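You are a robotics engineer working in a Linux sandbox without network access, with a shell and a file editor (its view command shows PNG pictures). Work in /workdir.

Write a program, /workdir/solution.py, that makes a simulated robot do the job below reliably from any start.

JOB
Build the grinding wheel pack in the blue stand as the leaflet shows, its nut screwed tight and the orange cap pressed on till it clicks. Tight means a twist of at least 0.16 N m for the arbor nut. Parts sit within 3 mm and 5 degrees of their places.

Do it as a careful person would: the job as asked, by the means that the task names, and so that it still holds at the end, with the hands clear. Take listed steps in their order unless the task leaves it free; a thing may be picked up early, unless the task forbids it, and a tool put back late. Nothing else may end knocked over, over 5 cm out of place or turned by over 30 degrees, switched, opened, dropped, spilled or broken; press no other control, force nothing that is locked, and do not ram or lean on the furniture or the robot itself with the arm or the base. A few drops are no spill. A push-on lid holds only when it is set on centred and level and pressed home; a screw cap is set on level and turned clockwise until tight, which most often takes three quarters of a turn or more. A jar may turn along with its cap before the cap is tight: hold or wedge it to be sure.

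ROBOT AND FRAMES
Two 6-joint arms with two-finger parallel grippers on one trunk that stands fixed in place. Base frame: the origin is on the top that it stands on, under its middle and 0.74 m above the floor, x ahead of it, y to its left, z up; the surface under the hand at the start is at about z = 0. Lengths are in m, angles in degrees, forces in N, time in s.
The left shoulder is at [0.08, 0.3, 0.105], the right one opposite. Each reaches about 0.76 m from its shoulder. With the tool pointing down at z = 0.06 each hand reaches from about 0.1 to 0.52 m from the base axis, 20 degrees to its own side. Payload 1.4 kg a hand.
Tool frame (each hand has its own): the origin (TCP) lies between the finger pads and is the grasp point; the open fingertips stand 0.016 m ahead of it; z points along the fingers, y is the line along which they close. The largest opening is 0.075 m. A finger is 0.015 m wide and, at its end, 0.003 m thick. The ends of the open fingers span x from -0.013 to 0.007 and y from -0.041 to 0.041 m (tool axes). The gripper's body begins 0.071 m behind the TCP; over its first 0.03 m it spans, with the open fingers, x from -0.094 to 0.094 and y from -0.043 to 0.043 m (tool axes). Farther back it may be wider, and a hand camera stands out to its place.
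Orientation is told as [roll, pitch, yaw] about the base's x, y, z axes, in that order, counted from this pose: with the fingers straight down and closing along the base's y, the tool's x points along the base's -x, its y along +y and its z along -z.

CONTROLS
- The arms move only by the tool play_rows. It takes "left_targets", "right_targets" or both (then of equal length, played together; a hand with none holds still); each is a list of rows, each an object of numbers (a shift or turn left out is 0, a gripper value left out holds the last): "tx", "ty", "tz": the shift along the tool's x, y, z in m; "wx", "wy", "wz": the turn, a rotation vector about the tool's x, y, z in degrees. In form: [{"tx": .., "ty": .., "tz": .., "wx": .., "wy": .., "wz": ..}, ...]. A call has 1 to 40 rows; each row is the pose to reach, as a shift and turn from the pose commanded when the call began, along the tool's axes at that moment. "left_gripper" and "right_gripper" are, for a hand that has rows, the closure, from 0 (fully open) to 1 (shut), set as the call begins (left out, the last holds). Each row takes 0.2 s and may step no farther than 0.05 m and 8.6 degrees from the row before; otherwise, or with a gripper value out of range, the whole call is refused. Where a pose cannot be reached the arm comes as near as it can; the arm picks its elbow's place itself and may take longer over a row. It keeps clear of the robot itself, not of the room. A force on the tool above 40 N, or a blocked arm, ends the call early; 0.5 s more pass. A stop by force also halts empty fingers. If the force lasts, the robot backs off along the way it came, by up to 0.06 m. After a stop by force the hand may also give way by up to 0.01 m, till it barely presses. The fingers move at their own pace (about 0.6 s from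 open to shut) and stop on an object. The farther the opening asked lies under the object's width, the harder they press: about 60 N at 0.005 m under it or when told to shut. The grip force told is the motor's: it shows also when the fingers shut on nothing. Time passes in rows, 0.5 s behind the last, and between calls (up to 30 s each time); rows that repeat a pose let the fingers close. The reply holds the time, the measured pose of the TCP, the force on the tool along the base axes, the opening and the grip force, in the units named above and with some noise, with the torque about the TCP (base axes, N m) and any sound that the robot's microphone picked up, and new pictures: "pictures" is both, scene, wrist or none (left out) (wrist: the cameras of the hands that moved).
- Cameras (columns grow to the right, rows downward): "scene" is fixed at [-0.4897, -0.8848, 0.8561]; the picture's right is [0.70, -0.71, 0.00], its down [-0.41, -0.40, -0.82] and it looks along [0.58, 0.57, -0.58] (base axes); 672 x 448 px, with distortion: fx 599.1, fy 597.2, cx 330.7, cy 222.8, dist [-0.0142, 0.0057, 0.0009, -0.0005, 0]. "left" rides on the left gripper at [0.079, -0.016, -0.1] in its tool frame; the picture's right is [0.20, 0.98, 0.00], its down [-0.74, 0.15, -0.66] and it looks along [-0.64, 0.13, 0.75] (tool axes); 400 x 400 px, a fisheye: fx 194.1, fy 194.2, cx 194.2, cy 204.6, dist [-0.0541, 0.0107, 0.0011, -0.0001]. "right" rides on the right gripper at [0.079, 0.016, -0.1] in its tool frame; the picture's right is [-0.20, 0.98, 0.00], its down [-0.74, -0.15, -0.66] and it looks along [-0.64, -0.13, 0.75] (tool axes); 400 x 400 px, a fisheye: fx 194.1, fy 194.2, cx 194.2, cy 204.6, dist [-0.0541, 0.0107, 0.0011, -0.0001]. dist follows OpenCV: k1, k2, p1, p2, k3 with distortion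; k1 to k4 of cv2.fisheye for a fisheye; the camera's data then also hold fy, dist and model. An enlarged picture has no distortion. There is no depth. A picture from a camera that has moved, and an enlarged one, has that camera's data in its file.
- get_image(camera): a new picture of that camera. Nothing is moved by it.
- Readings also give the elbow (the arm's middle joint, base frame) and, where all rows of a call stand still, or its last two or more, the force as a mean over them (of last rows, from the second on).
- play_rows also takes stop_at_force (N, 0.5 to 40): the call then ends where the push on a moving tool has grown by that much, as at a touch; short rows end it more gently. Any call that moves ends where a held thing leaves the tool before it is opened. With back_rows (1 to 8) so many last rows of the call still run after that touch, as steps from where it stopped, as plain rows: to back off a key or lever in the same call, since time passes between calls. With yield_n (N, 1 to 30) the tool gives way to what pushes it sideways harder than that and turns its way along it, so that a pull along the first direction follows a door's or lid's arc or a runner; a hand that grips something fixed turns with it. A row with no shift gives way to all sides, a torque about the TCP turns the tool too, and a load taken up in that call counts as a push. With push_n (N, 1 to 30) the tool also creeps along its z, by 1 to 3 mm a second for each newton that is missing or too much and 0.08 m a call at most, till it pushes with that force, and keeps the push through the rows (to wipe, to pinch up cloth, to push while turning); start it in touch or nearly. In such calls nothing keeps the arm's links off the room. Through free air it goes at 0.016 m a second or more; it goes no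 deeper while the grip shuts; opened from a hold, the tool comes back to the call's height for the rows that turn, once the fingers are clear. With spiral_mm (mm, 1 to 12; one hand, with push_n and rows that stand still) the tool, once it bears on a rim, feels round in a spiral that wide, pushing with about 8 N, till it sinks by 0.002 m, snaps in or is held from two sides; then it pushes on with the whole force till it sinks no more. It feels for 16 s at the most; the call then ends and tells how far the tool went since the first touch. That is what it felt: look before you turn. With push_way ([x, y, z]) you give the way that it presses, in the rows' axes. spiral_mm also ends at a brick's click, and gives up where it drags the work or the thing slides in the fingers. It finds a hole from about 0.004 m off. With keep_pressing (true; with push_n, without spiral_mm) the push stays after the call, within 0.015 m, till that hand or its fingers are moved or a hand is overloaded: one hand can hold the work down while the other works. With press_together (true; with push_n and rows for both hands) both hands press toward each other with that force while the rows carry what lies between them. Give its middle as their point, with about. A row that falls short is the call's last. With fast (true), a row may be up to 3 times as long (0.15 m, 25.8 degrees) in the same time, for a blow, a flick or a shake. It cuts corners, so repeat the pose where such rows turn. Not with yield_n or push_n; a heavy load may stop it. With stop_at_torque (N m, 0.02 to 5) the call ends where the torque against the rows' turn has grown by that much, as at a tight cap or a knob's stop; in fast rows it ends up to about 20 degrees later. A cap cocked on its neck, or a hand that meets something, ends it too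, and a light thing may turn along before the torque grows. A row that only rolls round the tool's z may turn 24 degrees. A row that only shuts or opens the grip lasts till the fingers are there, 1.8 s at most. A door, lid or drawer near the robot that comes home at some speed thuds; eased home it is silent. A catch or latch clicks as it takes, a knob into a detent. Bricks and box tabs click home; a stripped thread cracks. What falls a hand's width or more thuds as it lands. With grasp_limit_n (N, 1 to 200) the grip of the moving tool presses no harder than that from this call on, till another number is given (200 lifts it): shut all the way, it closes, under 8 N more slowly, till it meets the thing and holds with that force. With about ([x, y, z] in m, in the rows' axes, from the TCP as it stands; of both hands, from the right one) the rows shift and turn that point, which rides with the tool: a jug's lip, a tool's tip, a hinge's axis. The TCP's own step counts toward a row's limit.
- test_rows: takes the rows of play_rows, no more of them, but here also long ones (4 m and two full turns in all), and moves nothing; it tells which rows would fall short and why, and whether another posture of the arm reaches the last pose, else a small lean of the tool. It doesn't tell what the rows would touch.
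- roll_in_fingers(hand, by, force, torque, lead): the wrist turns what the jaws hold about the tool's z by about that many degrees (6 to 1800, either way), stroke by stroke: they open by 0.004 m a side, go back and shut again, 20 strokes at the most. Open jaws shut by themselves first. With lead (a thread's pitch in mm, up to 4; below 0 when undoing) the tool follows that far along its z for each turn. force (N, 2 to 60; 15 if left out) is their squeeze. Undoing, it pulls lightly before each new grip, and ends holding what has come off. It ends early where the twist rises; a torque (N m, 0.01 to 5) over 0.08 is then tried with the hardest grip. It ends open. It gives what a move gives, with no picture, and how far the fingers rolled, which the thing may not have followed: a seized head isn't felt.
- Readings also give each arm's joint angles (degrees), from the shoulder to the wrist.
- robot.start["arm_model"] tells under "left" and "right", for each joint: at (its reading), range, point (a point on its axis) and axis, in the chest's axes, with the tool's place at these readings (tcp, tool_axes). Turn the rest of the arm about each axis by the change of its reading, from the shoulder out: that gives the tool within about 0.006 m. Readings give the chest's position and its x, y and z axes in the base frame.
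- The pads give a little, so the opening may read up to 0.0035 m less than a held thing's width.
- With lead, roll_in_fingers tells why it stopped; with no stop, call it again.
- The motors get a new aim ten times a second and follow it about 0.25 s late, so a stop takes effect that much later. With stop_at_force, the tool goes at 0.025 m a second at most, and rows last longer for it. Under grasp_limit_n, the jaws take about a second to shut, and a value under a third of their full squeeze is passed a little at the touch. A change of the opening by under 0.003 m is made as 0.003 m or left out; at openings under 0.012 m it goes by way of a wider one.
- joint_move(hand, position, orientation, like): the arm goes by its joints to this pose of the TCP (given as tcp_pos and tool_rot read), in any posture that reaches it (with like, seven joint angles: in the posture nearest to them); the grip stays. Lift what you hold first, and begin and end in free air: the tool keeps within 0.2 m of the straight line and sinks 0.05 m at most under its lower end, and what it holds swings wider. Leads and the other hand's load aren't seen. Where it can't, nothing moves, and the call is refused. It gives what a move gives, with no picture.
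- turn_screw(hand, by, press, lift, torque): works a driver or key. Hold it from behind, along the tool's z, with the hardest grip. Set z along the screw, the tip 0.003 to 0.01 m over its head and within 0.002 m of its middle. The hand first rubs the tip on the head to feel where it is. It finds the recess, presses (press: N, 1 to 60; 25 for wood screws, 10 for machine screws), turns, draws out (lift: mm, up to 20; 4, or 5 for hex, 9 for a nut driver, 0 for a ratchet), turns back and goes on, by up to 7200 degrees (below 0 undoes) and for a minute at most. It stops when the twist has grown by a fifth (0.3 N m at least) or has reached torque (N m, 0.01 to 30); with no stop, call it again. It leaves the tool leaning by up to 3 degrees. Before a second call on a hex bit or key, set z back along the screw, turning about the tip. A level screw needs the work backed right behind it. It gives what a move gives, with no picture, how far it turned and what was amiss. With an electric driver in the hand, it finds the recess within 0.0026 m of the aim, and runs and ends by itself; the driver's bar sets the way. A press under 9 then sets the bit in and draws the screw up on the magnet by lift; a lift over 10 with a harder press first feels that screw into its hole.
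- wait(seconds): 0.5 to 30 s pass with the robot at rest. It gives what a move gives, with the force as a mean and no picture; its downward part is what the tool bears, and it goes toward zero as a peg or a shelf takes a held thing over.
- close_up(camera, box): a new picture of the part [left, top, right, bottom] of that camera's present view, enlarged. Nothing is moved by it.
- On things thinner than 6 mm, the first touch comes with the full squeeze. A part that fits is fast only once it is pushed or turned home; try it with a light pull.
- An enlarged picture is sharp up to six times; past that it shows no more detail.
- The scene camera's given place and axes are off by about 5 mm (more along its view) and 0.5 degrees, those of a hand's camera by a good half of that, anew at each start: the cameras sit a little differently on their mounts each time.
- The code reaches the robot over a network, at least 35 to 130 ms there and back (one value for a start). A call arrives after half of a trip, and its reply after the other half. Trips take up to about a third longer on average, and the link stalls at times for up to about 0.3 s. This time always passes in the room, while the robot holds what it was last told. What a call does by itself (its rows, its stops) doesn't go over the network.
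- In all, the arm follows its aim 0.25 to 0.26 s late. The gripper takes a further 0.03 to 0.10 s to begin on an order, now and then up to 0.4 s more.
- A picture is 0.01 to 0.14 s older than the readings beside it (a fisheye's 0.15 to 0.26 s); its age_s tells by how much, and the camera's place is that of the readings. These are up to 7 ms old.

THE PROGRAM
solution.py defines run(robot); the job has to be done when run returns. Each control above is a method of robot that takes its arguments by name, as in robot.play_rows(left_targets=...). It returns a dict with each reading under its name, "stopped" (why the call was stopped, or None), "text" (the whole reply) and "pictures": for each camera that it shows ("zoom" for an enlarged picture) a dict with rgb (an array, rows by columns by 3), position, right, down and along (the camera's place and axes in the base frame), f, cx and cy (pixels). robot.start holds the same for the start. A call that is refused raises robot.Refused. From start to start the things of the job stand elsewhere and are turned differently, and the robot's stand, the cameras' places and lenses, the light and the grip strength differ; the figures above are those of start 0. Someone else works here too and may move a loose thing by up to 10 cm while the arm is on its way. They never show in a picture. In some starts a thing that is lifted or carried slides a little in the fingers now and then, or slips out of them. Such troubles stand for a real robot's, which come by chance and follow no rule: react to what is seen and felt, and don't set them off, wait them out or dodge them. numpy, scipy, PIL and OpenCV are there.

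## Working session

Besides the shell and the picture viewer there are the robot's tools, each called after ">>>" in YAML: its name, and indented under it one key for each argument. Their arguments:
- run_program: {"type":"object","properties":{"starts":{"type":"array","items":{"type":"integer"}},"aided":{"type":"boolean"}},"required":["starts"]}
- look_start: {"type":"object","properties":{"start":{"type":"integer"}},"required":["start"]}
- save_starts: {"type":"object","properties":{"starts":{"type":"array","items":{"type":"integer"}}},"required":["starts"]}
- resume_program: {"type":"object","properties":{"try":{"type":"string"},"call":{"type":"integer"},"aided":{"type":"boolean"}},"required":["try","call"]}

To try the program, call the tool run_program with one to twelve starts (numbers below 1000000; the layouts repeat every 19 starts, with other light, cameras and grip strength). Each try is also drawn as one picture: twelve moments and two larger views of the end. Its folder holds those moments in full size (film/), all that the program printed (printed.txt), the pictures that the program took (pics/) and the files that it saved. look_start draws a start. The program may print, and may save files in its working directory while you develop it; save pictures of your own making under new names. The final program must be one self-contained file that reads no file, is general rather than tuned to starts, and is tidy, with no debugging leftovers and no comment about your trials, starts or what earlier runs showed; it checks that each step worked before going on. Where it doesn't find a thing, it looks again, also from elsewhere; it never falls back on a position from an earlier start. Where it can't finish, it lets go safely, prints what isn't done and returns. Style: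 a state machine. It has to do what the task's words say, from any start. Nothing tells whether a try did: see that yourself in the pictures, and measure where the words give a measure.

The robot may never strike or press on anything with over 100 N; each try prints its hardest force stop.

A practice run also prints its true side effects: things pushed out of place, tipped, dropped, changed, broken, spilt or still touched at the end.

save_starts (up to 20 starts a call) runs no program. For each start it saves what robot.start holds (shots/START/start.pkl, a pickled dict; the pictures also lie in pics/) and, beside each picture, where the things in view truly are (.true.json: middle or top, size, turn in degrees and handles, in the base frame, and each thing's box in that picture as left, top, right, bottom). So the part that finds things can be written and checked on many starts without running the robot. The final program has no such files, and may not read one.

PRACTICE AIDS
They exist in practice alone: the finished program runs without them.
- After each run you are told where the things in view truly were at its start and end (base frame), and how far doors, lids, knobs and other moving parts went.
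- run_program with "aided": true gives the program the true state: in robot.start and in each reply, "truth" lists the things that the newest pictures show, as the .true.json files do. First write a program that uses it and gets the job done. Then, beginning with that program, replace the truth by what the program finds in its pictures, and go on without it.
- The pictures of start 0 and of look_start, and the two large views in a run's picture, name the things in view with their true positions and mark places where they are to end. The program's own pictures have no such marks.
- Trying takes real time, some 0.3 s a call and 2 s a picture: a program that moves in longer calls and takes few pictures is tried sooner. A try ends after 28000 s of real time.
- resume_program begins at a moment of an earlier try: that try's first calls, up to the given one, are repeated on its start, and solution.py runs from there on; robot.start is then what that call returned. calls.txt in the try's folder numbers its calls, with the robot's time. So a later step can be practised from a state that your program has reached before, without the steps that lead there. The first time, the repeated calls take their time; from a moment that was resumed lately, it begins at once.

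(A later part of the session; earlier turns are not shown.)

```bash
cd /workdir; ls; ls dev; wc -l dev/kin.py dev/cam.py dev/shapes.py dev/things.py dev/arm.py dev/room.py dev/see.py dev/job.py dev/debug.py; cat dev/build.sh; cat sb.sh
```

```text
dev
fits.py
mont.py
pics
runs
sb.sh
shots
solution.py
start0
tw.py
arm.py
build.sh
cal.pkl
cam.py
debug.py
edit.py
exp1.py
exp2.py
exp3.py
exp4.py
exp5.py
exphead.py
job.py
job_v1.py
kin.py
kin0.py
kinx.py
mkres.py
peek.py
res.py
room.py
see.py
self.pkl
shapes.py
shapes_old.py
shim.py
t1.py
t10.py
t11.py
t12.py
t13.py
t14.py
t15.py
t16.py
t17.py
t18.py
t19.py
t2.py
t20.py
t21.py
t22.py
t23.py
t24.py
t25.py
t26.py
t27.py
t28.py
t29.py
t3.py
t30.py
t31.py
t32.py
t33.py
t4.py
t40.py
t41.py
t42.py
t43.py
t5.py
t6.py
t7.py
t8.py
t9.py
things.py
util.py
x1.py
x2.py
x3.py
x4.py
x5.py
x6.py
  143 dev/kin.py
   67 dev/cam.py
  186 dev/shapes.py
   66 dev/things.py
  271 dev/arm.py
  163 dev/room.py
  156 dev/see.py
  588 dev/job.py
  109 dev/debug.py
 1749 total
#!/bin/sh
cd /workdir/dev
cat kin.py cam.py shapes.py things.py arm.py room.py $( [ -f see.py ] && echo see.py ) job.py "$@" > ../solution.py
python -c "compile(open('../solution.py').read(),'solution.py','exec')"
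#!/bin/sh
# setbacks with context
for d in runs/$1; do echo "### $d"; grep -v "    move\|   note" $d/log.txt | grep -B${2:-3} "!! SETBACK" | cut -c1-${3:-210}; done
```

```bash
cd /workdir; cat dev/arm.py
```

```text
# ---------------------------------------------------------------- one arm

class Setback(Exception):
    """A step did not go as it should."""


class NoWay(Setback):
    """A move was not made, or not all of it, for want of reach or room."""


class Lost(Setback):
    """A part is not where it was believed to be."""


FULL_GAP = 0.075
STIFFNESS = np.array([80.0, 80.0, 80.0, 10.0, 10.0, 10.0])
DRAG = np.radians([[-0.55, -0.5, -1.35, -1.3, -1.15, -0.85], [0.55, 0.65, 1.0, 1.3, 1.15, 0.85]])
DRAG_GROWTH = np.array([0.0, 0.11, 0.0, 0.0, 0.0, 0.0])
# An arm's errors: the joints' offsets, their give under weight, their backlash, and the camera's seat.
ERROR_MEAN = np.concatenate([np.zeros(6), np.radians([0, .04, .14, 0, .15, 0, .15, .07, .05, .07, .11, .11]), np.zeros(6)])
ERROR_SPREAD = np.concatenate([np.radians([1.5, .8, .8, 2, 2, 3.5, .001, .03, .05, .1, .15, .001] + [.05] * 6),
                               [.004] * 3, [.006] * 3])


def bend(errors, q):
    return errors[:6] + errors[6:12] * own_weight(q)


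def true_joints(errors, reading, command):
    return reading + bend(errors, reading) + errors[12:18] * np.clip((reading - command) / DRAG[1], -1, 1)


class Arm:
    """Moves one arm by its true joint angles, leading each joint by as much as its friction holds it back."""

    def __init__(self, robot, side):
        self.robot, self.side = robot, side
        self.lens = View(robot.start['pictures'][side])
        self.told_mount = inverse(read_pose(robot.start, side)) @ self.lens.told
        self.errors, self.drag = ERROR_MEAN.copy(), DRAG.copy()
        self.part = self.hold = self.other = None
        self._read(robot.start)
        self.command = self.reading

    def _read(self, reply):
        self.reply = reply
        self.reading = ik(self.side, read_pose(reply, self.side))
        self.gap = reply[self.side + '_finger_gap']

    @property
    def q(self):
        return true_joints(self.errors, self.reading, self.command)

    @property
    def tool(self):
        return fk(self.side, self.q)

    @property
    def load(self):
        return self.tool @ self.hold

    @property
    def mount(self):
        return nudge(self.told_mount, self.errors[18:])

    @property
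    def lead(self):
        return self.command + bend(self.errors, self.reading) - self.q - self.strain(self.q)

    def strain(self, q, push=np.zeros(3)):
        """How far the command has to lead to bear the held part and to push it with this force."""
        weight, lever = (self.part.weight, fk(self.side, q)[:3, :3] @ self.hold[:3, 3]) if self.part else (0.0, np.zeros(3))
        force = push + UP * weight
        return np.concatenate([force, np.cross(lever, force)]) @ jacobian(self.side, q) / STIFFNESS

    def bearing(self, point):
        return float(np.arctan2(*(point - BASES[self.side])[1::-1]))

    def carrying(self, target, turn=0.0):
        return carrying(self.side, self.hold, target, turn)

    def _ask(self, control, **arguments):
        try:
            return getattr(self.robot, control)(**arguments)
        except self.robot.Refused as refusal:
            raise NoWay(str(refusal)) from refusal

    def anchor(self):
        """Command the pose that the arm is in, so that the command is known again."""
        tool, self.command = fk(self.side, self.reading), self.reading
        self._read(self._ask('joint_move', hand=self.side, position=tool[:3, 3].tolist(), orientation=euler(tool),
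                             like=self.reply[self.side + '_joint angles']))

    def _rows(self, commands):
        moves = [inverse(fk(self.side, self.command)) @ fk(self.side, q) for q in commands]
        return {self.side + '_targets': [
            dict(zip(('tx', 'ty', 'tz', 'wx', 'wy', 'wz'), [*move[:3, 3].tolist(), *np.degrees(rotvec(move[:3, :3])).tolist()]))
            for move in moves]}

    def can_follow(self, path):
        """Whether the robot would let the arm go this way, and settle at its end from any side."""
        leads = [DRAG[1] * [a, b, c, c, a, a] for a, b, c in itertools.product((1, -1), repeat=3)]
        path = [*path[::-1][::len(path) // 25 + 1][::-1], *(path[-1] + leads)]
        return 'short' not in self._ask('test_rows', **self._rows([q - bend(self.errors, q) for q in path]))['text']

    def play(self, commands, gap=None, **options):
        steps = []
        for before, after in zip([self.command, *commands], commands):
            steps += joint_line(self.side, before, after, 0.04, np.radians(7))
        if gap is not None:
            options[self.side + '_gripper'] = float(np.clip(1 - gap / FULL_GAP, 0, 1))
        for first in range(0, len(steps), 40):
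            reply = self._ask('play_rows', **self._rows(steps[first:first + 40]), **options)
            self._read(reply)
            self.command = steps[first:first + 40][-1]
            if reply['stopped'] or 'leant' in reply['text']:
                self.other._read(reply)
                self.other.anchor()
                self.anchor()
                raise Setback(reply['stopped'] or 'the arm touched something')
            if 'out of reach' in reply['text']:
                behind = np.abs(self.command - self.reading).max()
                self.anchor()
                if behind > 0.06:
                    raise NoWay('a pose was out of reach')

    def follow(self, path, gap=None, rest=1, free=True, insist=False, push=np.zeros(3), **options):
        """Go through these joint angles, a row each. A move through free air also teaches the joints' drag."""
        start, lead, commands = self.q, self.lead, []
        held_back = lead * insist
        before_last = [start, *path][-2]
        path = [*path[:-1], *(before_last + share * (path[-1] - before_last) for share in (0.6, 0.9, 1.0))]
        for before, q in zip([start, *path], path):
            drag = self.drag * (1 + DRAG_GROWTH * np.abs(own_weight(q)))
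            lead = np.clip(lead + 10 * (q - before), np.minimum(drag[0], held_back), np.maximum(drag[1], held_back))
            commands.append(q + lead - bend(self.errors, q) + self.strain(q, push))
        self.play(commands + commands[-1:] * rest, gap, **options)
        if free:
            sliding = lead / drag >= 1
            self.drag = DRAG * np.clip(self.drag / DRAG * (1 + 0.5 * sliding * (self.lead / drag - 1)), 0.5, 1.6)

    def glide(self, tool, step=0.008, **options):
        self.follow(straight(self.side, self.tool, tool, step), **options)

    def settle(self, tool, across, upright, **options):
        """Close in on a pose until the hand is within these distances of it."""
        for attempt in range(6):
            miss = difference(tool, self.tool)
            if np.hypot(*miss[:2]) < across and abs(miss[2]) < upright and np.linalg.norm(miss[3:]) < max(0.015, 5 * across):
                break
            if attempt and np.linalg.norm(miss[:3]) > 0.004 + 0.012 / attempt:
                raise Setback('something holds the hand back')
            self.glide(tool, insist=True, **options)

    def grip(self, gap, force=200):
        self.play([self.command] * 5, gap, grasp_limit_n=force)

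    def _view(self, control, name, **arguments):
        """A picture, taken once the hand has come to rest."""
        for _ in range(4):
            view = View(self._ask(control, camera=self.side, **arguments)['pictures'][name])
            if np.linalg.norm(difference(view.told, fk(self.side, self.reading) @ self.told_mount)[:3]) < 0.0007:
                break
            self._read(self._ask('wait', seconds=0.5))
        view.frame = self.tool @ self.mount
        view.covers = [(fingers(self.gap, 1.0) + PALM, inverse(self.mount))]
        return view

    def picture(self):
        return self._view('get_image', self.side)

    def zoom(self, points):
        """An enlarged picture of these points of the room."""
        return self._view('close_up', 'zoom', box=self.lens.zoom_box(apply(inverse(self.tool @ self.mount), points)))


def carrying(side, hold, target, turn):
    """The tool's pose that puts a held part at `target`, the hand turned by `turn` from straight outward."""
    axis, bearing = hold[:3, 2], np.arctan2(*(target[:3, 3] - BASES[side])[1::-1])
    axes = tool_axes(bearing + turn, np.arctan2(-axis[0], -axis[2]))
    axes = swing(axes @ axis, target[:3, 2]) @ axes
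    return pose(axes, target[:3, 3] - axes @ hold[:3, 3])


def joint_line(side, start, end, shift, turn):
    halves = np.array([difference(fk(side, (start + end) / 2), fk(side, q)) for q in (start, end)])
    count = 2 * max(np.linalg.norm(halves[:, :3], axis=1).max() / shift, np.linalg.norm(halves[:, 3:], axis=1).max() / turn)
    return list(np.linspace(start, end, int(count) + 2)[1:])


def reach(side, tool):
    q = ik(side, tool)
    if margin(q) < 0.02:
        raise NoWay('a pose is out of reach')
    return q


def straight(side, start, end, step):
    change = difference(end, start)
    count = int(max(np.linalg.norm(change[:3]) / step, np.linalg.norm(change[3:]) / 0.07)) + 1
    return [reach(side, nudge(start, change * k / count)) for k in range(1, count + 1)]


def spread(shift, turn):
    return np.diag(np.concatenate([np.broadcast_to(shift, 3), np.broadcast_to(turn, 3)]) ** 2)


COARSE_TO_FINE = (20, 12, 6, 3, 1.5, 1)


def locate(view, solids, guess, doubt, widths=(10, 6, 3, 1.5, 1)):
    """Fit solids whose pose in the room is about `guess`; `doubt` is its covariance along the room's axes."""
    axes, into_view = np.kron(np.eye(2), view.frame[:3, :3]), inverse(view.frame)
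    tilts = [np.zeros(3), *(0.38 * level(np.arange(8) * np.pi / 4) if doubt[3, 3] > 0.04 else [])]
    starts = [slide_over(view, solids, into_view @ guess @ pose(rot(tilt)), 3 * np.sqrt(doubt[0, 0])) for tilt in tilts]
    starts[1:] = sorted(starts[1:], key=lambda start: -start[0])[:2]
    fit = max((fit_edges(view, solids, into_view @ guess, axes.T @ doubt @ axes, widths, start) for _, start in starts),
              key=lambda fit: fit.match)
    return Fit(view.frame @ fit.placed, axes @ fit.information @ axes.T, fit.match)


class Calibration:
    """Finds the arms' errors and the stand's place from what the hand cameras see of the stand and the fingers."""

    def __init__(self, arms):
        self.arms, self.stand, self.sightings = arms, None, []

    def _note(self, arm, view, fit, floor, of_stand):
        axes = np.kron(np.eye(2), view.frame[:3, :3])
        doubt = np.linalg.inv(axes.T @ fit.information @ axes + np.eye(6)) * 9 + floor
        self.sightings.append((arm, arm.reading, arm.command, inverse(view.frame) @ fit.placed,
                               np.linalg.inv(np.linalg.cholesky(doubt)), of_stand))
        self._solve()

    def see_fingers(self, arm):
        view = arm.zoom(apply(arm.tool, box_corners([-0.004, -0.046, 0.0], [0.012, 0.046, 0.022])))
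        view.covers = []
        fit = locate(view, fingers(arm.gap), arm.tool, spread(0.004, 0.002))
        if fit.match > 0.5:
            self._note(arm, view, fit, spread(0.0002, 0.02), False)
        return fit.match > 0.5

    def see_stand(self, arm, guess):
        view = arm.zoom(apply(guess, STAND_CORNERS))
        fit = locate(view, STAND, guess, spread(0.02, 0.08), COARSE_TO_FINE)
        if fit.match > 0.55:
            self.stand = guess if self.stand is None else self.stand
            self._note(arm, view, fit, spread(0.0007, 0.002), True)
        return fit.match > 0.55

    def _solve(self):
        def unpack(x):
            errors = {arm: ERROR_MEAN + ERROR_SPREAD * share for arm, share in zip(self.arms, np.split(x[3:], 2))}
            return errors, nudge(self.stand, 0.1 * np.array([x[0], x[1], 0, 0, 0, x[2]]))

        def misfit(x):
            errors, stand = unpack(x)
            rows = [x]
            for arm, reading, command, seen, weight, of_stand in self.sightings:
                expected = inverse(nudge(arm.told_mount, errors[arm][18:]))
                if of_stand:
                    expected = expected @ inverse(fk(arm.side, true_joints(errors[arm], reading, command))) @ stand
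                rows.append(weight @ difference(seen, expected))
            return np.concatenate(rows)

        first = np.concatenate([np.zeros(3)] + [(arm.errors - ERROR_MEAN) / ERROR_SPREAD for arm in self.arms])
        errors, self.stand = unpack(least_squares(misfit, first, loss='soft_l1', f_scale=2.5, max_nfev=6).x)
        for arm in self.arms:
            arm.errors = errors[arm]
```

```bash
cd /workdir; sed -n 1,330p dev/job.py
```

```text
# ---------------------------------------------------------------- what is known of the bench, and moving about on it

HOVER, SEAT_PLAY = 0.012, 0.003
HIGH_VIEW, NEAR_VIEW, FAR_VIEW = (0.24, 0.22, 0.35), (0.19, 0.15, 0.0), (0.38, 0.2, 0.45)
THREAD_START, THREAD_PITCH, STROKE, TIGHT = 0.168, 0.0015, np.radians(55), 0.16


def grip_width(part):
    return 2 * (SHAFT_RADIUS if part is ARBOR else part.radius)


def open_gap(part):
    return min(FULL_GAP, grip_width(part) + (0.03 if part is ARBOR else 0.014))


class Grasp(collections.namedtuple('Grasp', 'arm part heading lean lift roll')):
    """A way to take a part, told in the part's frame."""

    def tool(self, placed, above=0.0):
        rolled = placed @ pose(rot(self.roll * level(self.heading)), UP * self.part.height / 2)
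        return rolled @ grasp_pose(self.part, self.heading, self.lean, self.lift + above - self.part.height / 2)

    def approach(self, placed):
        return self.tool(placed, self.part.height - self.part.pinch + 0.025)

    def is_like(self, other, angle):
        return self.arm is other.arm and abs(self.heading - other.heading) < 2 * angle and abs(self.lean - other.lean) < angle


def tilt(placed):
    return float(np.arccos(np.clip(placed[2, 2], -1, 1)))


def apart(first, second):
    return float(np.hypot(*(first[:2, 3] - second[:2, 3])))


def station(arm, heading, out, height, lean, turn=0.0):
    return pose(tool_axes(heading + turn, lean), BASES[arm.side] + level(heading) * out + UP * height)


class Bench:
    def __init__(self, robot):
        self.robot = robot
        self.arms = [Arm(robot, side) for side in BASES]
        self.arms[1].other, self.arms[0].other = self.arms
        self.stand = self.axis = None
        self.height = self.turn = 0.0
        self.boards, self.leaflets, self.duster = [], [], []
        self.lying, self.last_seen, self.mounted, self.tried = {}, {}, [], []

    @property
    def left(self):
        return PACK[len(self.mounted):]

    @property
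    def part(self):
        return self.left[0]

    def blocks(self, without=None):
        blocks = SURROUNDINGS + self.duster
        blocks += [block for board in self.boards for block in board_blocks(*board)]
        blocks += [block for leaflet in self.leaflets for block in leaflet_blocks(leaflet)]
        blocks += [block for part, placed in self.lying.items() if part is not without for block in part_blocks(part, placed)]
        return blocks + (stand_blocks(self.stand, self.mounted) if self.stand is not None else [])

    def space(self, arm, gap=None, without=None, alone=False):
        blocks, hand = self.blocks(without), hand_balls(arm.side, arm.gap if gap is None else gap)
        if not alone:
            other = arm.other
            blocks.append(cuboid(other.tool, [-0.1, -0.05, -0.22], [0.1, 0.05, 0.016]))
            blocks.append(cuboid(chain(other.side, other.q)[2], [-0.03, -0.06, 0.32], [0.31, 0.06, 0.47]))
            if arm.part:
                hand = np.concatenate([hand, load_balls(arm.part, arm.hold)])
        return Space(arm.side, blocks, hand)

    def travel(self, tool, gap=None):
        arm = self.arm
        arm.follow(self.space(arm, gap).route(arm.q, reach(arm.side, tool)), gap)

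    def park(self):
        arm, space = self.arm, self.space(self.arm)
        poses = [station(arm, np.sign(BASES[arm.side][1]) * heading, 0.23, 0.25, 0.5) for heading in (0.9, 0.6, 0.3, 0.0)]
        self.travel(max(poses, key=lambda tool: min(space.room_at(tool), 0.02)), FULL_GAP)

    def use(self, arm):
        if arm is not self.arm:
            self.park()
        self.arm = arm
        return arm

    def tour(self, stations):
        """Bring a hand to each of these (arm, pose) pairs that is free."""
        for arm, tool in stations:
            if self.space(arm, FULL_GAP, alone=True).room_at(tool) > 0.005:
                with contextlib.suppress(NoWay):
                    self.use(arm)
                    self.travel(tool, FULL_GAP)
                    yield arm

    def outlooks(self, *views, shift=0.0):
        return [(arm, station(arm, (heading + shift) * (-1) ** k, *view))
                for k, view in enumerate(views) for arm in self.arms for heading in np.linspace(-1.25, 1.25, 5)]

    def pack_solids(self):
        return STAND + [solid for part in self.mounted for solid in part.lifted(part.seat)]

    def chart(self):
        view = self.arm.picture()
        view.covers += [(LEAFLET, inverse(view.frame) @ leaflet) for leaflet in self.leaflets]
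        if self.mounted:
            view.covers.append((PACK_COVER, inverse(view.frame) @ self.stand))
        return Chart(view)

    def look_at(self, part, guess, doubt, covers=()):
        view = self.arm.zoom(apply(guess, part.outline(0.006 + 2 * np.sqrt(doubt[0, 0]) + part.height * np.sqrt(doubt[3, 3]))))
        view.covers += [(solids, inverse(view.frame) @ placed) for solids, placed in covers]
        fit = locate(view, part.solids, guess, doubt)
        if fit.match < 0.37 or colour_share(view, part, fit.placed) < 0.5:
            raise Lost(f'the {part.name} is not where it was expected')
        return unspun(fit.placed)

    def look_at_load(self, turn=0.08):
        """See how the held part sits in the fingers, where it may have slid."""
        arm = self.arm
        try:
            placed = self.look_at(arm.part, arm.load, spread(0.003, turn))
        except Lost:
            placed = self.look_at(arm.part, arm.load, spread(0.007, 0.3))
        arm.hold = inverse(arm.tool) @ placed

    def look_at_stand(self):
        arm = self.arm
        view = arm.zoom(apply(self.stand, STAND_CORNERS))
        view.covers.append((self.part.solids, inverse(view.frame) @ (arm.load if arm.part else raised(self.stand, self.part.seat))))
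        fit = locate(view, self.pack_solids(), self.stand, spread(0.005, [0.005, 0.005, 0.03]), (12, 6, 3, 1.5, 1))
        if fit.match < 0.4:
            self.find_stand()
            raise Setback('the stand is not where it was')
        self.axis, self.stand = fit.placed, on_table(fit.placed)

    def find_stand(self):
        for _, spot in stand_spots(Chart(self.arm.picture())):
            fit = locate(self.arm.zoom(apply(spot, STAND_CORNERS)), self.pack_solids(), spot, spread(0.02, [0.02, 0.02, 0.1]), COARSE_TO_FINE)
            if fit.match > 0.45:
                self.stand = on_table(fit.placed)
                return

    def look_on_arbor(self, part):
        """Where the part is: on its seat, or else stuck somewhere above it."""
        guesses = [(part.seat, spread([0.002, 0.002, 0.005], 0.03))]
        heights = [part.seat + 0.008] if part is ARBOR else np.arange(part.seat + 0.008, ARBOR_TIP + 0.008, 0.015)
        for height, doubt in guesses + [(height, spread([0.003, 0.003, 0.008], 0.3)) for height in heights]:
            with contextlib.suppress(Lost):
                placed = self.look_at(part, self.axis @ pose(position=UP * height), doubt, [(self.pack_solids(), self.axis)])
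                if placed[2, 3] - self.axis[2, 3] > part.seat - SEAT_PLAY:
                    return placed
        raise Lost(f'the {part.name} is not on the stand')

    def is_taken(self, spot):
        return any(apart(spot, placed) < part.radius + 0.01 for part, placed in self.lying.items())

    def scan(self):
        """Look for the missing parts from where the hand is."""
        chart, missing = self.chart(), [part for part in self.left if part not in self.lying]
        spots = [(*spot, part) for part in missing if part is not ARBOR for spot in chart.spots_like(part)]
        if ARBOR in missing:
            spots += [(*spot, ARBOR) for spot in chart.arbor_spots([board for board, _ in self.boards])]
        looked = []
        for _, spot, part in sorted(spots, key=lambda spot: -spot[0]):
            off_duster = min((gap_to(block, spot[:3, 3]) for block in self.duster), default=1.0)
            if part in self.lying or not off_duster or self.is_taken(spot) or any(apart(spot, other) < 0.02 and alike(part, kind) for other, kind in looked):
                continue
            looked.append((spot, part))
            view = self.arm.zoom(apply(spot, part.outline(0.03)))
            found = identify(view, [other for other in self.left if alike(part, other)], spot, 0.45 if off_duster > 0.05 else 0.55)
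            if found and not self.is_taken(found[1]):
                twins = [other for other in self.left if other.sections == found[0].sections]
                self.note(min(twins, key=lambda twin: twin in self.lying), found[1])

    def note(self, part, placed):
        self.lying[part] = self.last_seen[part] = placed
        if part is ARBOR:
            self.boards = [(board, [placed] if apart(board, placed) < 0.13 else holders) for board, holders in self.boards]
        return placed

    def entry(self, part):
        return raised(self.stand, (SOCKET_TOP if part is ARBOR else ARBOR_TIP) + HOVER)

    def can_mount(self, space, part, hold, spare):
        """Whether a hand that holds the part like this can bring it over the stand."""
        lean = np.degrees(np.arctan2(-hold[0, 2], -hold[2, 2]))
        above = raised(self.entry(part), 0.006 + spare)
        return (abs(lean - 26) < 21 - 1000 * spare and (lean < 35 - 1000 * spare or part not in (NUT, CAP))
                and all(space.room_at(carrying(space.side, hold, above, turn)) > 0 for turn in ((-0.6, 0.6) if part is NUT else (0.0,))))

    def leans(self, arm, part):
        space = self.space(arm, grip_width(part), alone=True)
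        return [lean for lean in range(10, 43, 2) if self.can_mount(space, part, inverse(grasp_pose(part, 0.0, np.radians(lean))), 0.004)]

    def grasps(self, part, placed, arms):
        """The ways to take the part that touch nothing else, the best first."""
        options, spaces = [], {}
        holds = [(lift, roll) for lift in np.arange(0, 0.009, 0.002) for roll in (0.0, 0.12, -0.12, 0.24, -0.24)
                 if part.pinch + lift + part.radius * abs(roll) < part.height - (0.002 if roll else 0.0035) and not (roll and part is ARBOR)]
        for arm in arms:
            space, mounting = self.space(arm, open_gap(part), part, alone=True), self.leans(arm, part)
            spaces[arm] = space, Space(arm.side, [block for block in self.blocks(part) if top(block) > 0.09], space.hand)
            for turn in range(-120, 121, 10):
                heading = arm.bearing(placed[:3, 3]) + np.radians(turn)
                base = 0.25 * abs(turn) + 40 * np.linalg.norm(placed[:3, 3] - BASES[arm.side])
                base += 25 * sum(other.arm is arm and abs(other.heading - heading) < 0.4 for other in self.tried)
                for lean, (lift, roll) in itertools.product({*range(-54, 43, 6), *mounting[:1]}, holds):
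                    cost = base + abs(lean - part.lean) + 5000 * lift + 60 * (lean not in mounting) + 250 * abs(roll)
                    options.append((cost, len(options), False, Grasp(arm, part, heading, np.radians(lean), lift, roll)))
        heapq.heapify(options)
        while options:
            cost, number, is_free, grasp = heapq.heappop(options)
            if is_free:
                yield grasp
                continue
            (space, among_tall), tool = spaces[grasp.arm], grasp.tool(placed)
            room = space.room_at(tool)
            if room > -0.006 and min(space.room_at(grasp.approach(placed)), among_tall.room_at(tool)) > 0.003:
                aside = min(space.room_at(pose(position=0.004 * placed[:3, :3] @ way) @ tool) for way in level(np.arange(4) * np.pi / 2))
                cost += min(80, 15000 * max(0.0, 0.0005 - aside)) + 30000 * max(0.0, -0.001 - room)
                heapq.heappush(options, (cost + 2000 * max(0.0, 0.025 - among_tall.room_at(tool)), number, True, grasp))

    def come_to(self, part, placed, arms):
        """Bring a hand over the part for the best grasp that it can get to."""
        barred = []
        for grasp in itertools.islice(self.grasps(part, self.resting(part, placed), arms), 400):
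            if any(grasp.is_like(other, 0.15) for other in barred):
                continue
            barred.append(grasp)
            arm = self.use(grasp.arm)
            if abs(arm.gap - open_gap(part)) > 0.004:
                arm.grip(open_gap(part))
            with contextlib.suppress(NoWay):
                path = self.space(arm).route(arm.q, reach(arm.side, grasp.approach(placed)))
                if arm.can_follow(path + straight(arm.side, grasp.approach(placed), grasp.tool(placed), 0.02)):
                    self.tried.append(grasp)
                    arm.follow(path)
                    return self.tried.pop()
        raise Setback(f'no hand can get at the {part.name}')

    def resting(self, part, placed):
        """The part's pose, lifted out of the table or the board if it was seen to lie too low."""
        on_board = any(np.all(np.abs(apply(inverse(board), placed[:3, 3])[:2]) < [0.08, 0.122]) for board, _ in self.boards)
        lowest = placed[2, 3] - part.radius * np.hypot(*placed[:2, 2])
        return raised(placed, max(0.0, BOARD_TOP * on_board - lowest))

    def plan_rest(self, part):
        """A free place where the holding arm can lay the part down and an arm can take it up for mounting."""
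        giver, giving = self.arm, self.space(self.arm, open_gap(part))
        spots = [pose(position=(x, self.stand[1, 3] + y, 0)) for x in np.arange(0.1, 0.46, 0.02) for y in np.arange(-0.46, 0.47, 0.02)]
        spots += [pose(position=apply(board, [0, y, BOARD_TOP])) for board, _ in self.boards for y in (-0.0425, 0.0425)]
        rim = np.column_stack([level(np.arange(12) * np.pi / 6) * (part.radius + 0.02) + UP * 0.003, np.full(12, 0.002)])
        spots = [spot for spot in spots if giving.distance(move_balls(spot, np.concatenate([rim, rim * [0.4, 0.4, 1, 1]]))) > 0]
        options = []
        for taker in self.arms:
            taking = self.space(taker, open_gap(part), alone=True)
            for lean, spot in itertools.product(self.leans(taker, part)[::3], spots):
                span = np.linalg.norm(spot[:3, 3] - BASES[taker.side])
                cost = abs(lean - part.lean) + 200 * abs(span - 0.32) + 30 * np.linalg.norm(spot[:3, 3] - giver.load[:3, 3])
                options.append((cost, taking, spot, spot @ grasp_pose(part, taker.bearing(spot[:3, 3]), np.radians(lean))))
        for _, taking, spot, tool in sorted(options, key=lambda option: option[0]):
            if taking.room_at(raised(tool, 0.01)) > 0.006:
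                for turn in np.radians([0, 30, -30, 60, -60]):
                    if giving.room_at(giver.carrying(raised(spot, 0.015), turn)) > 0.008:
                        return spot, turn
        raise Setback(f'there is no place to lay the {part.name} down')

    def on_axis(self, height, turn=0.0):
        return self.arm.carrying(self.axis @ pose(position=UP * height), turn)

    @property
    def load_height(self):
        return (inverse(self.axis) @ self.arm.load)[2, 3]

    def twist(self, end, push=0.0, step=0.1):
        """Turn the hand about the arbor at the nut's height, pushing down; gives the torque felt about the arbor at the end."""
        arm, turns = self.arm, np.linspace(self.turn, end, int(abs(end - self.turn) / step) + 2)[1:]
        arm.follow([reach(arm.side, self.on_axis(self.height + 0.001, turn)) for turn in turns], push=-UP * push, free=False)
        self.turn = end
        force, torque = arm.reply[arm.side + '_ft_force'], arm.reply[arm.side + '_wrist_torque']
        return float((torque + np.cross(arm.tool[:3, 3] - arm.load[:3, 3], force))[2])

    def stroke(self):
        """The turns at which a clockwise stroke of the hand begins and ends."""
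        space = self.space(self.arm, alone=True)
        turns = [turn for turn in np.linspace(-STROKE, STROKE, 23) if space.room_at(self.on_axis(ARBOR_TIP + HOVER, turn)) > 0]
        return max([0.3, *turns]), min([-0.3, *turns])

    def regrip_nut(self, turn):
        arm = self.arm
        arm.grip(open_gap(NUT))
        self.twist(turn, step=0.12)
        arm.settle(self.on_axis(self.height + 0.001, turn), 0.0015, 0.0015)
        self.take(NUT)

    def take(self, part):
        self.arm.grip(0.0)
        if not self.holds(part):
            raise Setback(f'the fingers missed the {part.name}')

    def holds(self, part):
        return -0.005 < self.arm.gap - grip_width(part) < 0.002

    def let_go(self):
        arm = self.arm
        part, arm.part = arm.part, None
        if part is ARBOR:
            arm.grip(0.0, 8)
            arm.grip(grip_width(part) + 0.003, 8)
        arm.grip(open_gap(part))

    def is_over_stand(self, placed):
        return self.stand is not None and apart(placed, self.stand) < 0.04

    def back_off(self):
        """Lift the hand clear of the arbor, or of the table, as far as it reaches straight up."""
        arm = self.arm
        clear = self.entry(self.part)[2, 3] - arm.load[2, 3] if arm.part else ARBOR_TIP + 0.04 - arm.tool[2, 3]
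        lift = clear if self.is_over_stand(arm.tool) else min(0.03, 0.2 - arm.tool[2, 3])
        if lift > 0.005:
            with contextlib.suppress(NoWay):
```

```bash
cd /workdir; sed -n 330,600p dev/job.py
```

```text
            with contextlib.suppress(NoWay):
                arm.glide(raised(arm.tool, lift), 0.012, free=False)


# ---------------------------------------------------------------- the job, as a state machine

State = enum.Enum('State', 'RISE CALIBRATE MAP SEARCH PICK PASS_ON ALIGN INSERT SLIDE THREAD SCREW TIGHTEN PRESS CHECK RECOVER FINISH')
PATIENCE = 12


class Job(Bench):
    """Each state is a method that does its step, checks it and names the next state."""

    def __init__(self, robot):
        super().__init__(robot)
        self.failed, self.trouble = None, 'too many attempts'
        self.vain_searches, self.is_fast = 0, False

    def rise(self):
        for arm in self.arms:
            arm.glide(pose(tool_axes(0, 0.35), [*arm.tool[:2, 3], 0.23]), 0.02, free=False)
            arm.anchor()
        return State.CALIBRATE

    def calibrate(self):
        calibration = Calibration(self.arms)
        for arm in self.arms:
            inward = -np.sign(BASES[arm.side][1])
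            for _ in self.tour((arm, station(arm, inward * heading, *HIGH_VIEW)) for heading in (0.65, 0.2, 1.1, -0.3)):
                if any(calibration.see_stand(arm, spot) for _, spot in stand_spots(self.chart())):
                    break
        if calibration.stand is None:
            raise Setback('the blue stand was not found')
        for arm in self.arms:
            bearing, span = arm.bearing(calibration.stand[:3, 3]), np.linalg.norm(calibration.stand[:3, 3] - BASES[arm.side])
            poses = ((0.25, 0.22, 0.21, 0.4, -0.75), (-0.2, 0.25, 0.21, 0.35, 0.7), (0, 0.2, 0.2, 0.22),
                     (0, span - 0.06, 0.22, 0.75), (0, span - 0.01, 0.2, 0.7 if span > 0.48 else 0.5))
            fingers_seen = 0
            for _ in self.tour((arm, station(arm, bearing + aside, *rest)) for aside, *rest in poses):
                fingers_seen += fingers_seen < 2 and calibration.see_fingers(arm)
                calibration.see_stand(arm, calibration.stand)
        self.stand = calibration.stand
        return State.MAP

    def map(self):
        charts = [self.chart() for _ in self.tour(self.outlooks(HIGH_VIEW))]
        self.boards = [(board, []) for board in find_boards(charts)]
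        self.leaflets, self.duster = find_leaflets(charts), find_duster(charts)
        return State.SEARCH

    def search(self):
        part = self.part
        stations = self.outlooks(HIGH_VIEW, NEAR_VIEW, FAR_VIEW, shift=0.2 * np.sin(2 * self.vain_searches))
        if part in self.last_seen:
            stations.sort(key=lambda pair: apart(pair[1], self.last_seen[part]))
        wanted = [part] if part in self.last_seen else self.left
        for _ in self.tour(pair for pair in stations if pair[1][2, 3] > 0.19 or ARBOR in self.last_seen):
            self.scan()
            if all(other in self.lying for other in wanted):
                break
        if part in self.lying:
            return State.PICK
        self.vain_searches += 1
        self.trouble = f'the {part.name} was not found'
        return State.MAP if self.vain_searches < 4 else State.FINISH

    def pick(self):
        part = self.part
        if part not in self.lying:
            return State.SEARCH
        placed = self.resting(part, self.lying[part])
        upright = part is ARBOR and tilt(placed) < 0.06
        arm = self.come_to(part, placed, self.arms).arm
        placed = self.note(part, self.look_at(part, placed, spread([0.008, 0.008, 0.005], 0.01 if upright else 0.3)))
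        grasp = self.come_to(part, placed, [arm])
        self.tried.append(grasp)
        arm.glide(grasp.tool(placed, 0.004))
        placed = self.note(part, self.look_at(part, placed, spread(0.003, 0.01 if upright else 0.05)))
        arm.settle(grasp.tool(placed), 0.0015, 0.001, free=False)
        self.take(part)
        arm.part, arm.hold = part, inverse(arm.tool) @ self.lying.pop(part)
        if part in (NUT, CAP) and self.is_over_stand(placed) and abs(placed[2, 3] - part.seat - 0.004) < 0.008:
            self.look_at_stand()
            self.height, self.turn = self.load_height, grasp.heading - arm.bearing(placed[:3, 3])
            return State.SCREW if part is NUT else State.PRESS
        lifted = grasp.tool(placed, 0.045 if part is ARBOR else 0.028)
        arm.glide(lifted, free=False)
        arm.settle(lifted, 0.012, 0.008, free=False)
        if self.is_over_stand(placed):
            self.back_off()
        with contextlib.suppress(Lost):
            self.look_at_load(0.3 if grasp.roll else 0.08)
        return State.ALIGN

    def pass_on(self):
        """Lay the held part down where it can be taken up in a better way."""
        arm, part = self.arm, self.arm.part
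        spot, turn = self.plan_rest(part)
        self.travel(arm.carrying(raised(spot, 0.025), turn))
        with contextlib.suppress(Lost):
            self.look_at_load()
        arm.glide(arm.carrying(raised(spot, -0.002), turn), 0.004, free=False)
        self.let_go()
        self.note(part, spot)
        self.tried = []
        self.back_off()
        return State.PICK

    def align(self):
        arm, part = self.arm, self.part
        if not self.can_mount(self.space(arm, alone=True), part, arm.hold, 0.0):
            return State.PASS_ON
        self.travel(arm.carrying(raised(self.entry(part), 0.006)))
        arm.glide(arm.carrying(self.entry(part)))
        before = arm.load
        try:
            self.look_at_load()
        except Lost:
            return State.PASS_ON if self.holds(part) else State.RECOVER
        if np.linalg.norm(difference(unspun(arm.load), unspun(before)) / ([0.005] * 3 + [0.1] * 3)) > 1:
            return State.ALIGN
        self.look_at_stand()
        return {ARBOR: State.INSERT, NUT: State.THREAD, CAP: State.PRESS}.get(part, State.SLIDE)

    def insert(self):
        arm = self.arm
        arm.settle(self.on_axis(SOCKET_TOP + 0.005), 0.001, 0.003)
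        arm.glide(self.on_axis(ARBOR.seat + 0.001), 0.002, free=False)
        if self.load_height > ARBOR.seat + 0.01:
            raise Setback('the arbor caught on the rim of the socket')
        self.let_go()
        return State.CHECK

    def slide(self):
        arm, part = self.arm, self.part
        arm.settle(self.on_axis(ARBOR_TIP + 0.004), 0.0015, 0.003)
        arm.glide(self.on_axis(ARBOR_TIP - 0.016), 0.003, free=False)
        if self.load_height > ARBOR_TIP - 0.009:
            raise Setback(f'the {part.name} caught on the tip of the arbor')
        lowest = ARBOR_TIP + 0.012 - (0.071 + arm.hold[2, 3]) / -arm.hold[2, 2]
        arm.glide(self.on_axis(max(part.seat + 0.001, lowest)), 0.004, free=False)
        self.let_go()
        return State.CHECK

    def thread(self):
        arm = self.arm
        self.height, self.turn = ARBOR_TIP + HOVER, 0.0
        self.twist(self.stroke()[0])
        self.look_at_load()
        self.look_at_stand()
        arm.settle(self.on_axis(ARBOR_TIP + 0.004, self.turn), 0.001, 0.002)
        arm.glide(self.on_axis(THREAD_START, self.turn), 0.002, free=False)
        if self.load_height > THREAD_START + 0.006:
            raise Setback('the nut caught on the tip of the arbor')
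        self.height = THREAD_START
        return State.SCREW

    def screw(self):
        """Run the nut down, stroke by stroke, until two strokes in a row go harder than the free ones."""
        first, last = self.stroke()
        turns_to_go = (self.height - NUT.seat) / THREAD_PITCH
        felt = []
        while len(felt) * (first - last) < 2 * np.pi * (1.2 * turns_to_go + 1.5):
            if self.turn < first:
                self.regrip_nut(first)
            self.height = max(NUT.seat, self.height - THREAD_PITCH * (first - last) / (2 * np.pi))
            felt.append(self.twist(last, push=10))
            self.twist(last)
            if len(felt) > 2 and min(felt[-2:]) > np.percentile(felt, 25) + 0.06:
                break
        return State.TIGHTEN

    def tighten(self):
        """Turn the nut while pushing the arbor into its socket, whose friction holds it until the nut is tight."""
        self.arm.grip(open_gap(NUT))
        self.twist(0.3)
        idle, felt = self.twist(-0.3), []
        for push in (27, 31):
            self.regrip_nut(0.3)
            self.twist(0.3, push / 2)
            felt.append(self.twist(-0.3, push) - idle)
            self.twist(-0.3)
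        self.is_fast = max(felt) > 0.8 * TIGHT
        self.let_go()
        return State.CHECK

    def press(self):
        arm = self.arm
        arm.settle(self.on_axis(min(self.load_height, ARBOR_TIP + 0.004)), 0.001, 0.003)
        for push in (0, 6, 12, 18, 24, 30):
            arm.glide(self.on_axis(self.load_height if push else CAP.seat), 0.002, push=-UP * push, free=False)
            self.is_fast = any(sound in arm.reply['text'] for sound in ('snap', 'click'))
            if self.is_fast:
                break
        arm.glide(self.on_axis(self.load_height), free=False)
        if not self.is_fast:
            raise Setback('the cap did not click')
        self.let_go()
        return State.CHECK

    def check(self):
        """Draw the empty hand back and see whether the part sits where it belongs."""
        part = self.part
        self.back_off()
        self.look_at_stand()
        self.last_seen[part] = self.stand
        placed = self.note(part, self.look_on_arbor(part))
        seen = inverse(self.axis) @ placed
        if seen[2, 3] > part.seat + SEAT_PLAY or tilt(seen) > 0.08:
            raise Setback(f'the {part.name} does not sit right')
        if part in (NUT, CAP) and not self.is_fast:
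            raise Setback(f'the {part.name} is not fast')
        del self.lying[part]
        self.mounted.append(part)
        self.tried, self.is_fast = [], False
        return State.PICK if self.left else State.FINISH

    def recover(self):
        """Get the hand clear after a setback, and find the step to go on with."""
        arm, part = self.arm, self.part
        if self.stand is None:
            return State.CALIBRATE
        at_stand = arm.part is not None and self.is_over_stand(arm.load)
        if arm.part and (not self.holds(part) or at_stand and self.failed in (State.SCREW, State.TIGHTEN)):
            self.last_seen[part] = arm.load
            if not at_stand and arm.load[2, 3] < 0.05:
                self.note(part, self.resting(part, on_table(arm.load)))
            arm.part = None
        if not arm.part and arm.gap < open_gap(part) - 0.004:
            arm.grip(open_gap(part))
        self.back_off()
        return State.ALIGN if arm.part else State.CHECK if at_stand else State.PICK

    def finish(self):
        for step in (self.back_off, self.pass_on) if self.arm.part else ():
            with contextlib.suppress(Setback):
                step()
        with contextlib.suppress(Setback):
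            self.park()
        if self.left:
            print(f'Not done ({self.trouble}):', ', '.join(part.name for part in self.left))
        else:
            print('The wheel pack is built.')

    def work(self, state):
        visits = collections.Counter()
        while state is not State.FINISH and visits[state, self.part] < PATIENCE:
            visits[state, self.part] += 1
            try:
                state = getattr(self, state.name.lower())()
            except Setback as setback:
                if isinstance(setback, Lost):
                    self.lying.pop(self.part, None)
                self.failed, self.trouble, state = state, str(setback), State.RECOVER
        self.finish()


def run(robot):
    Job(robot).work(State.RISE)
```

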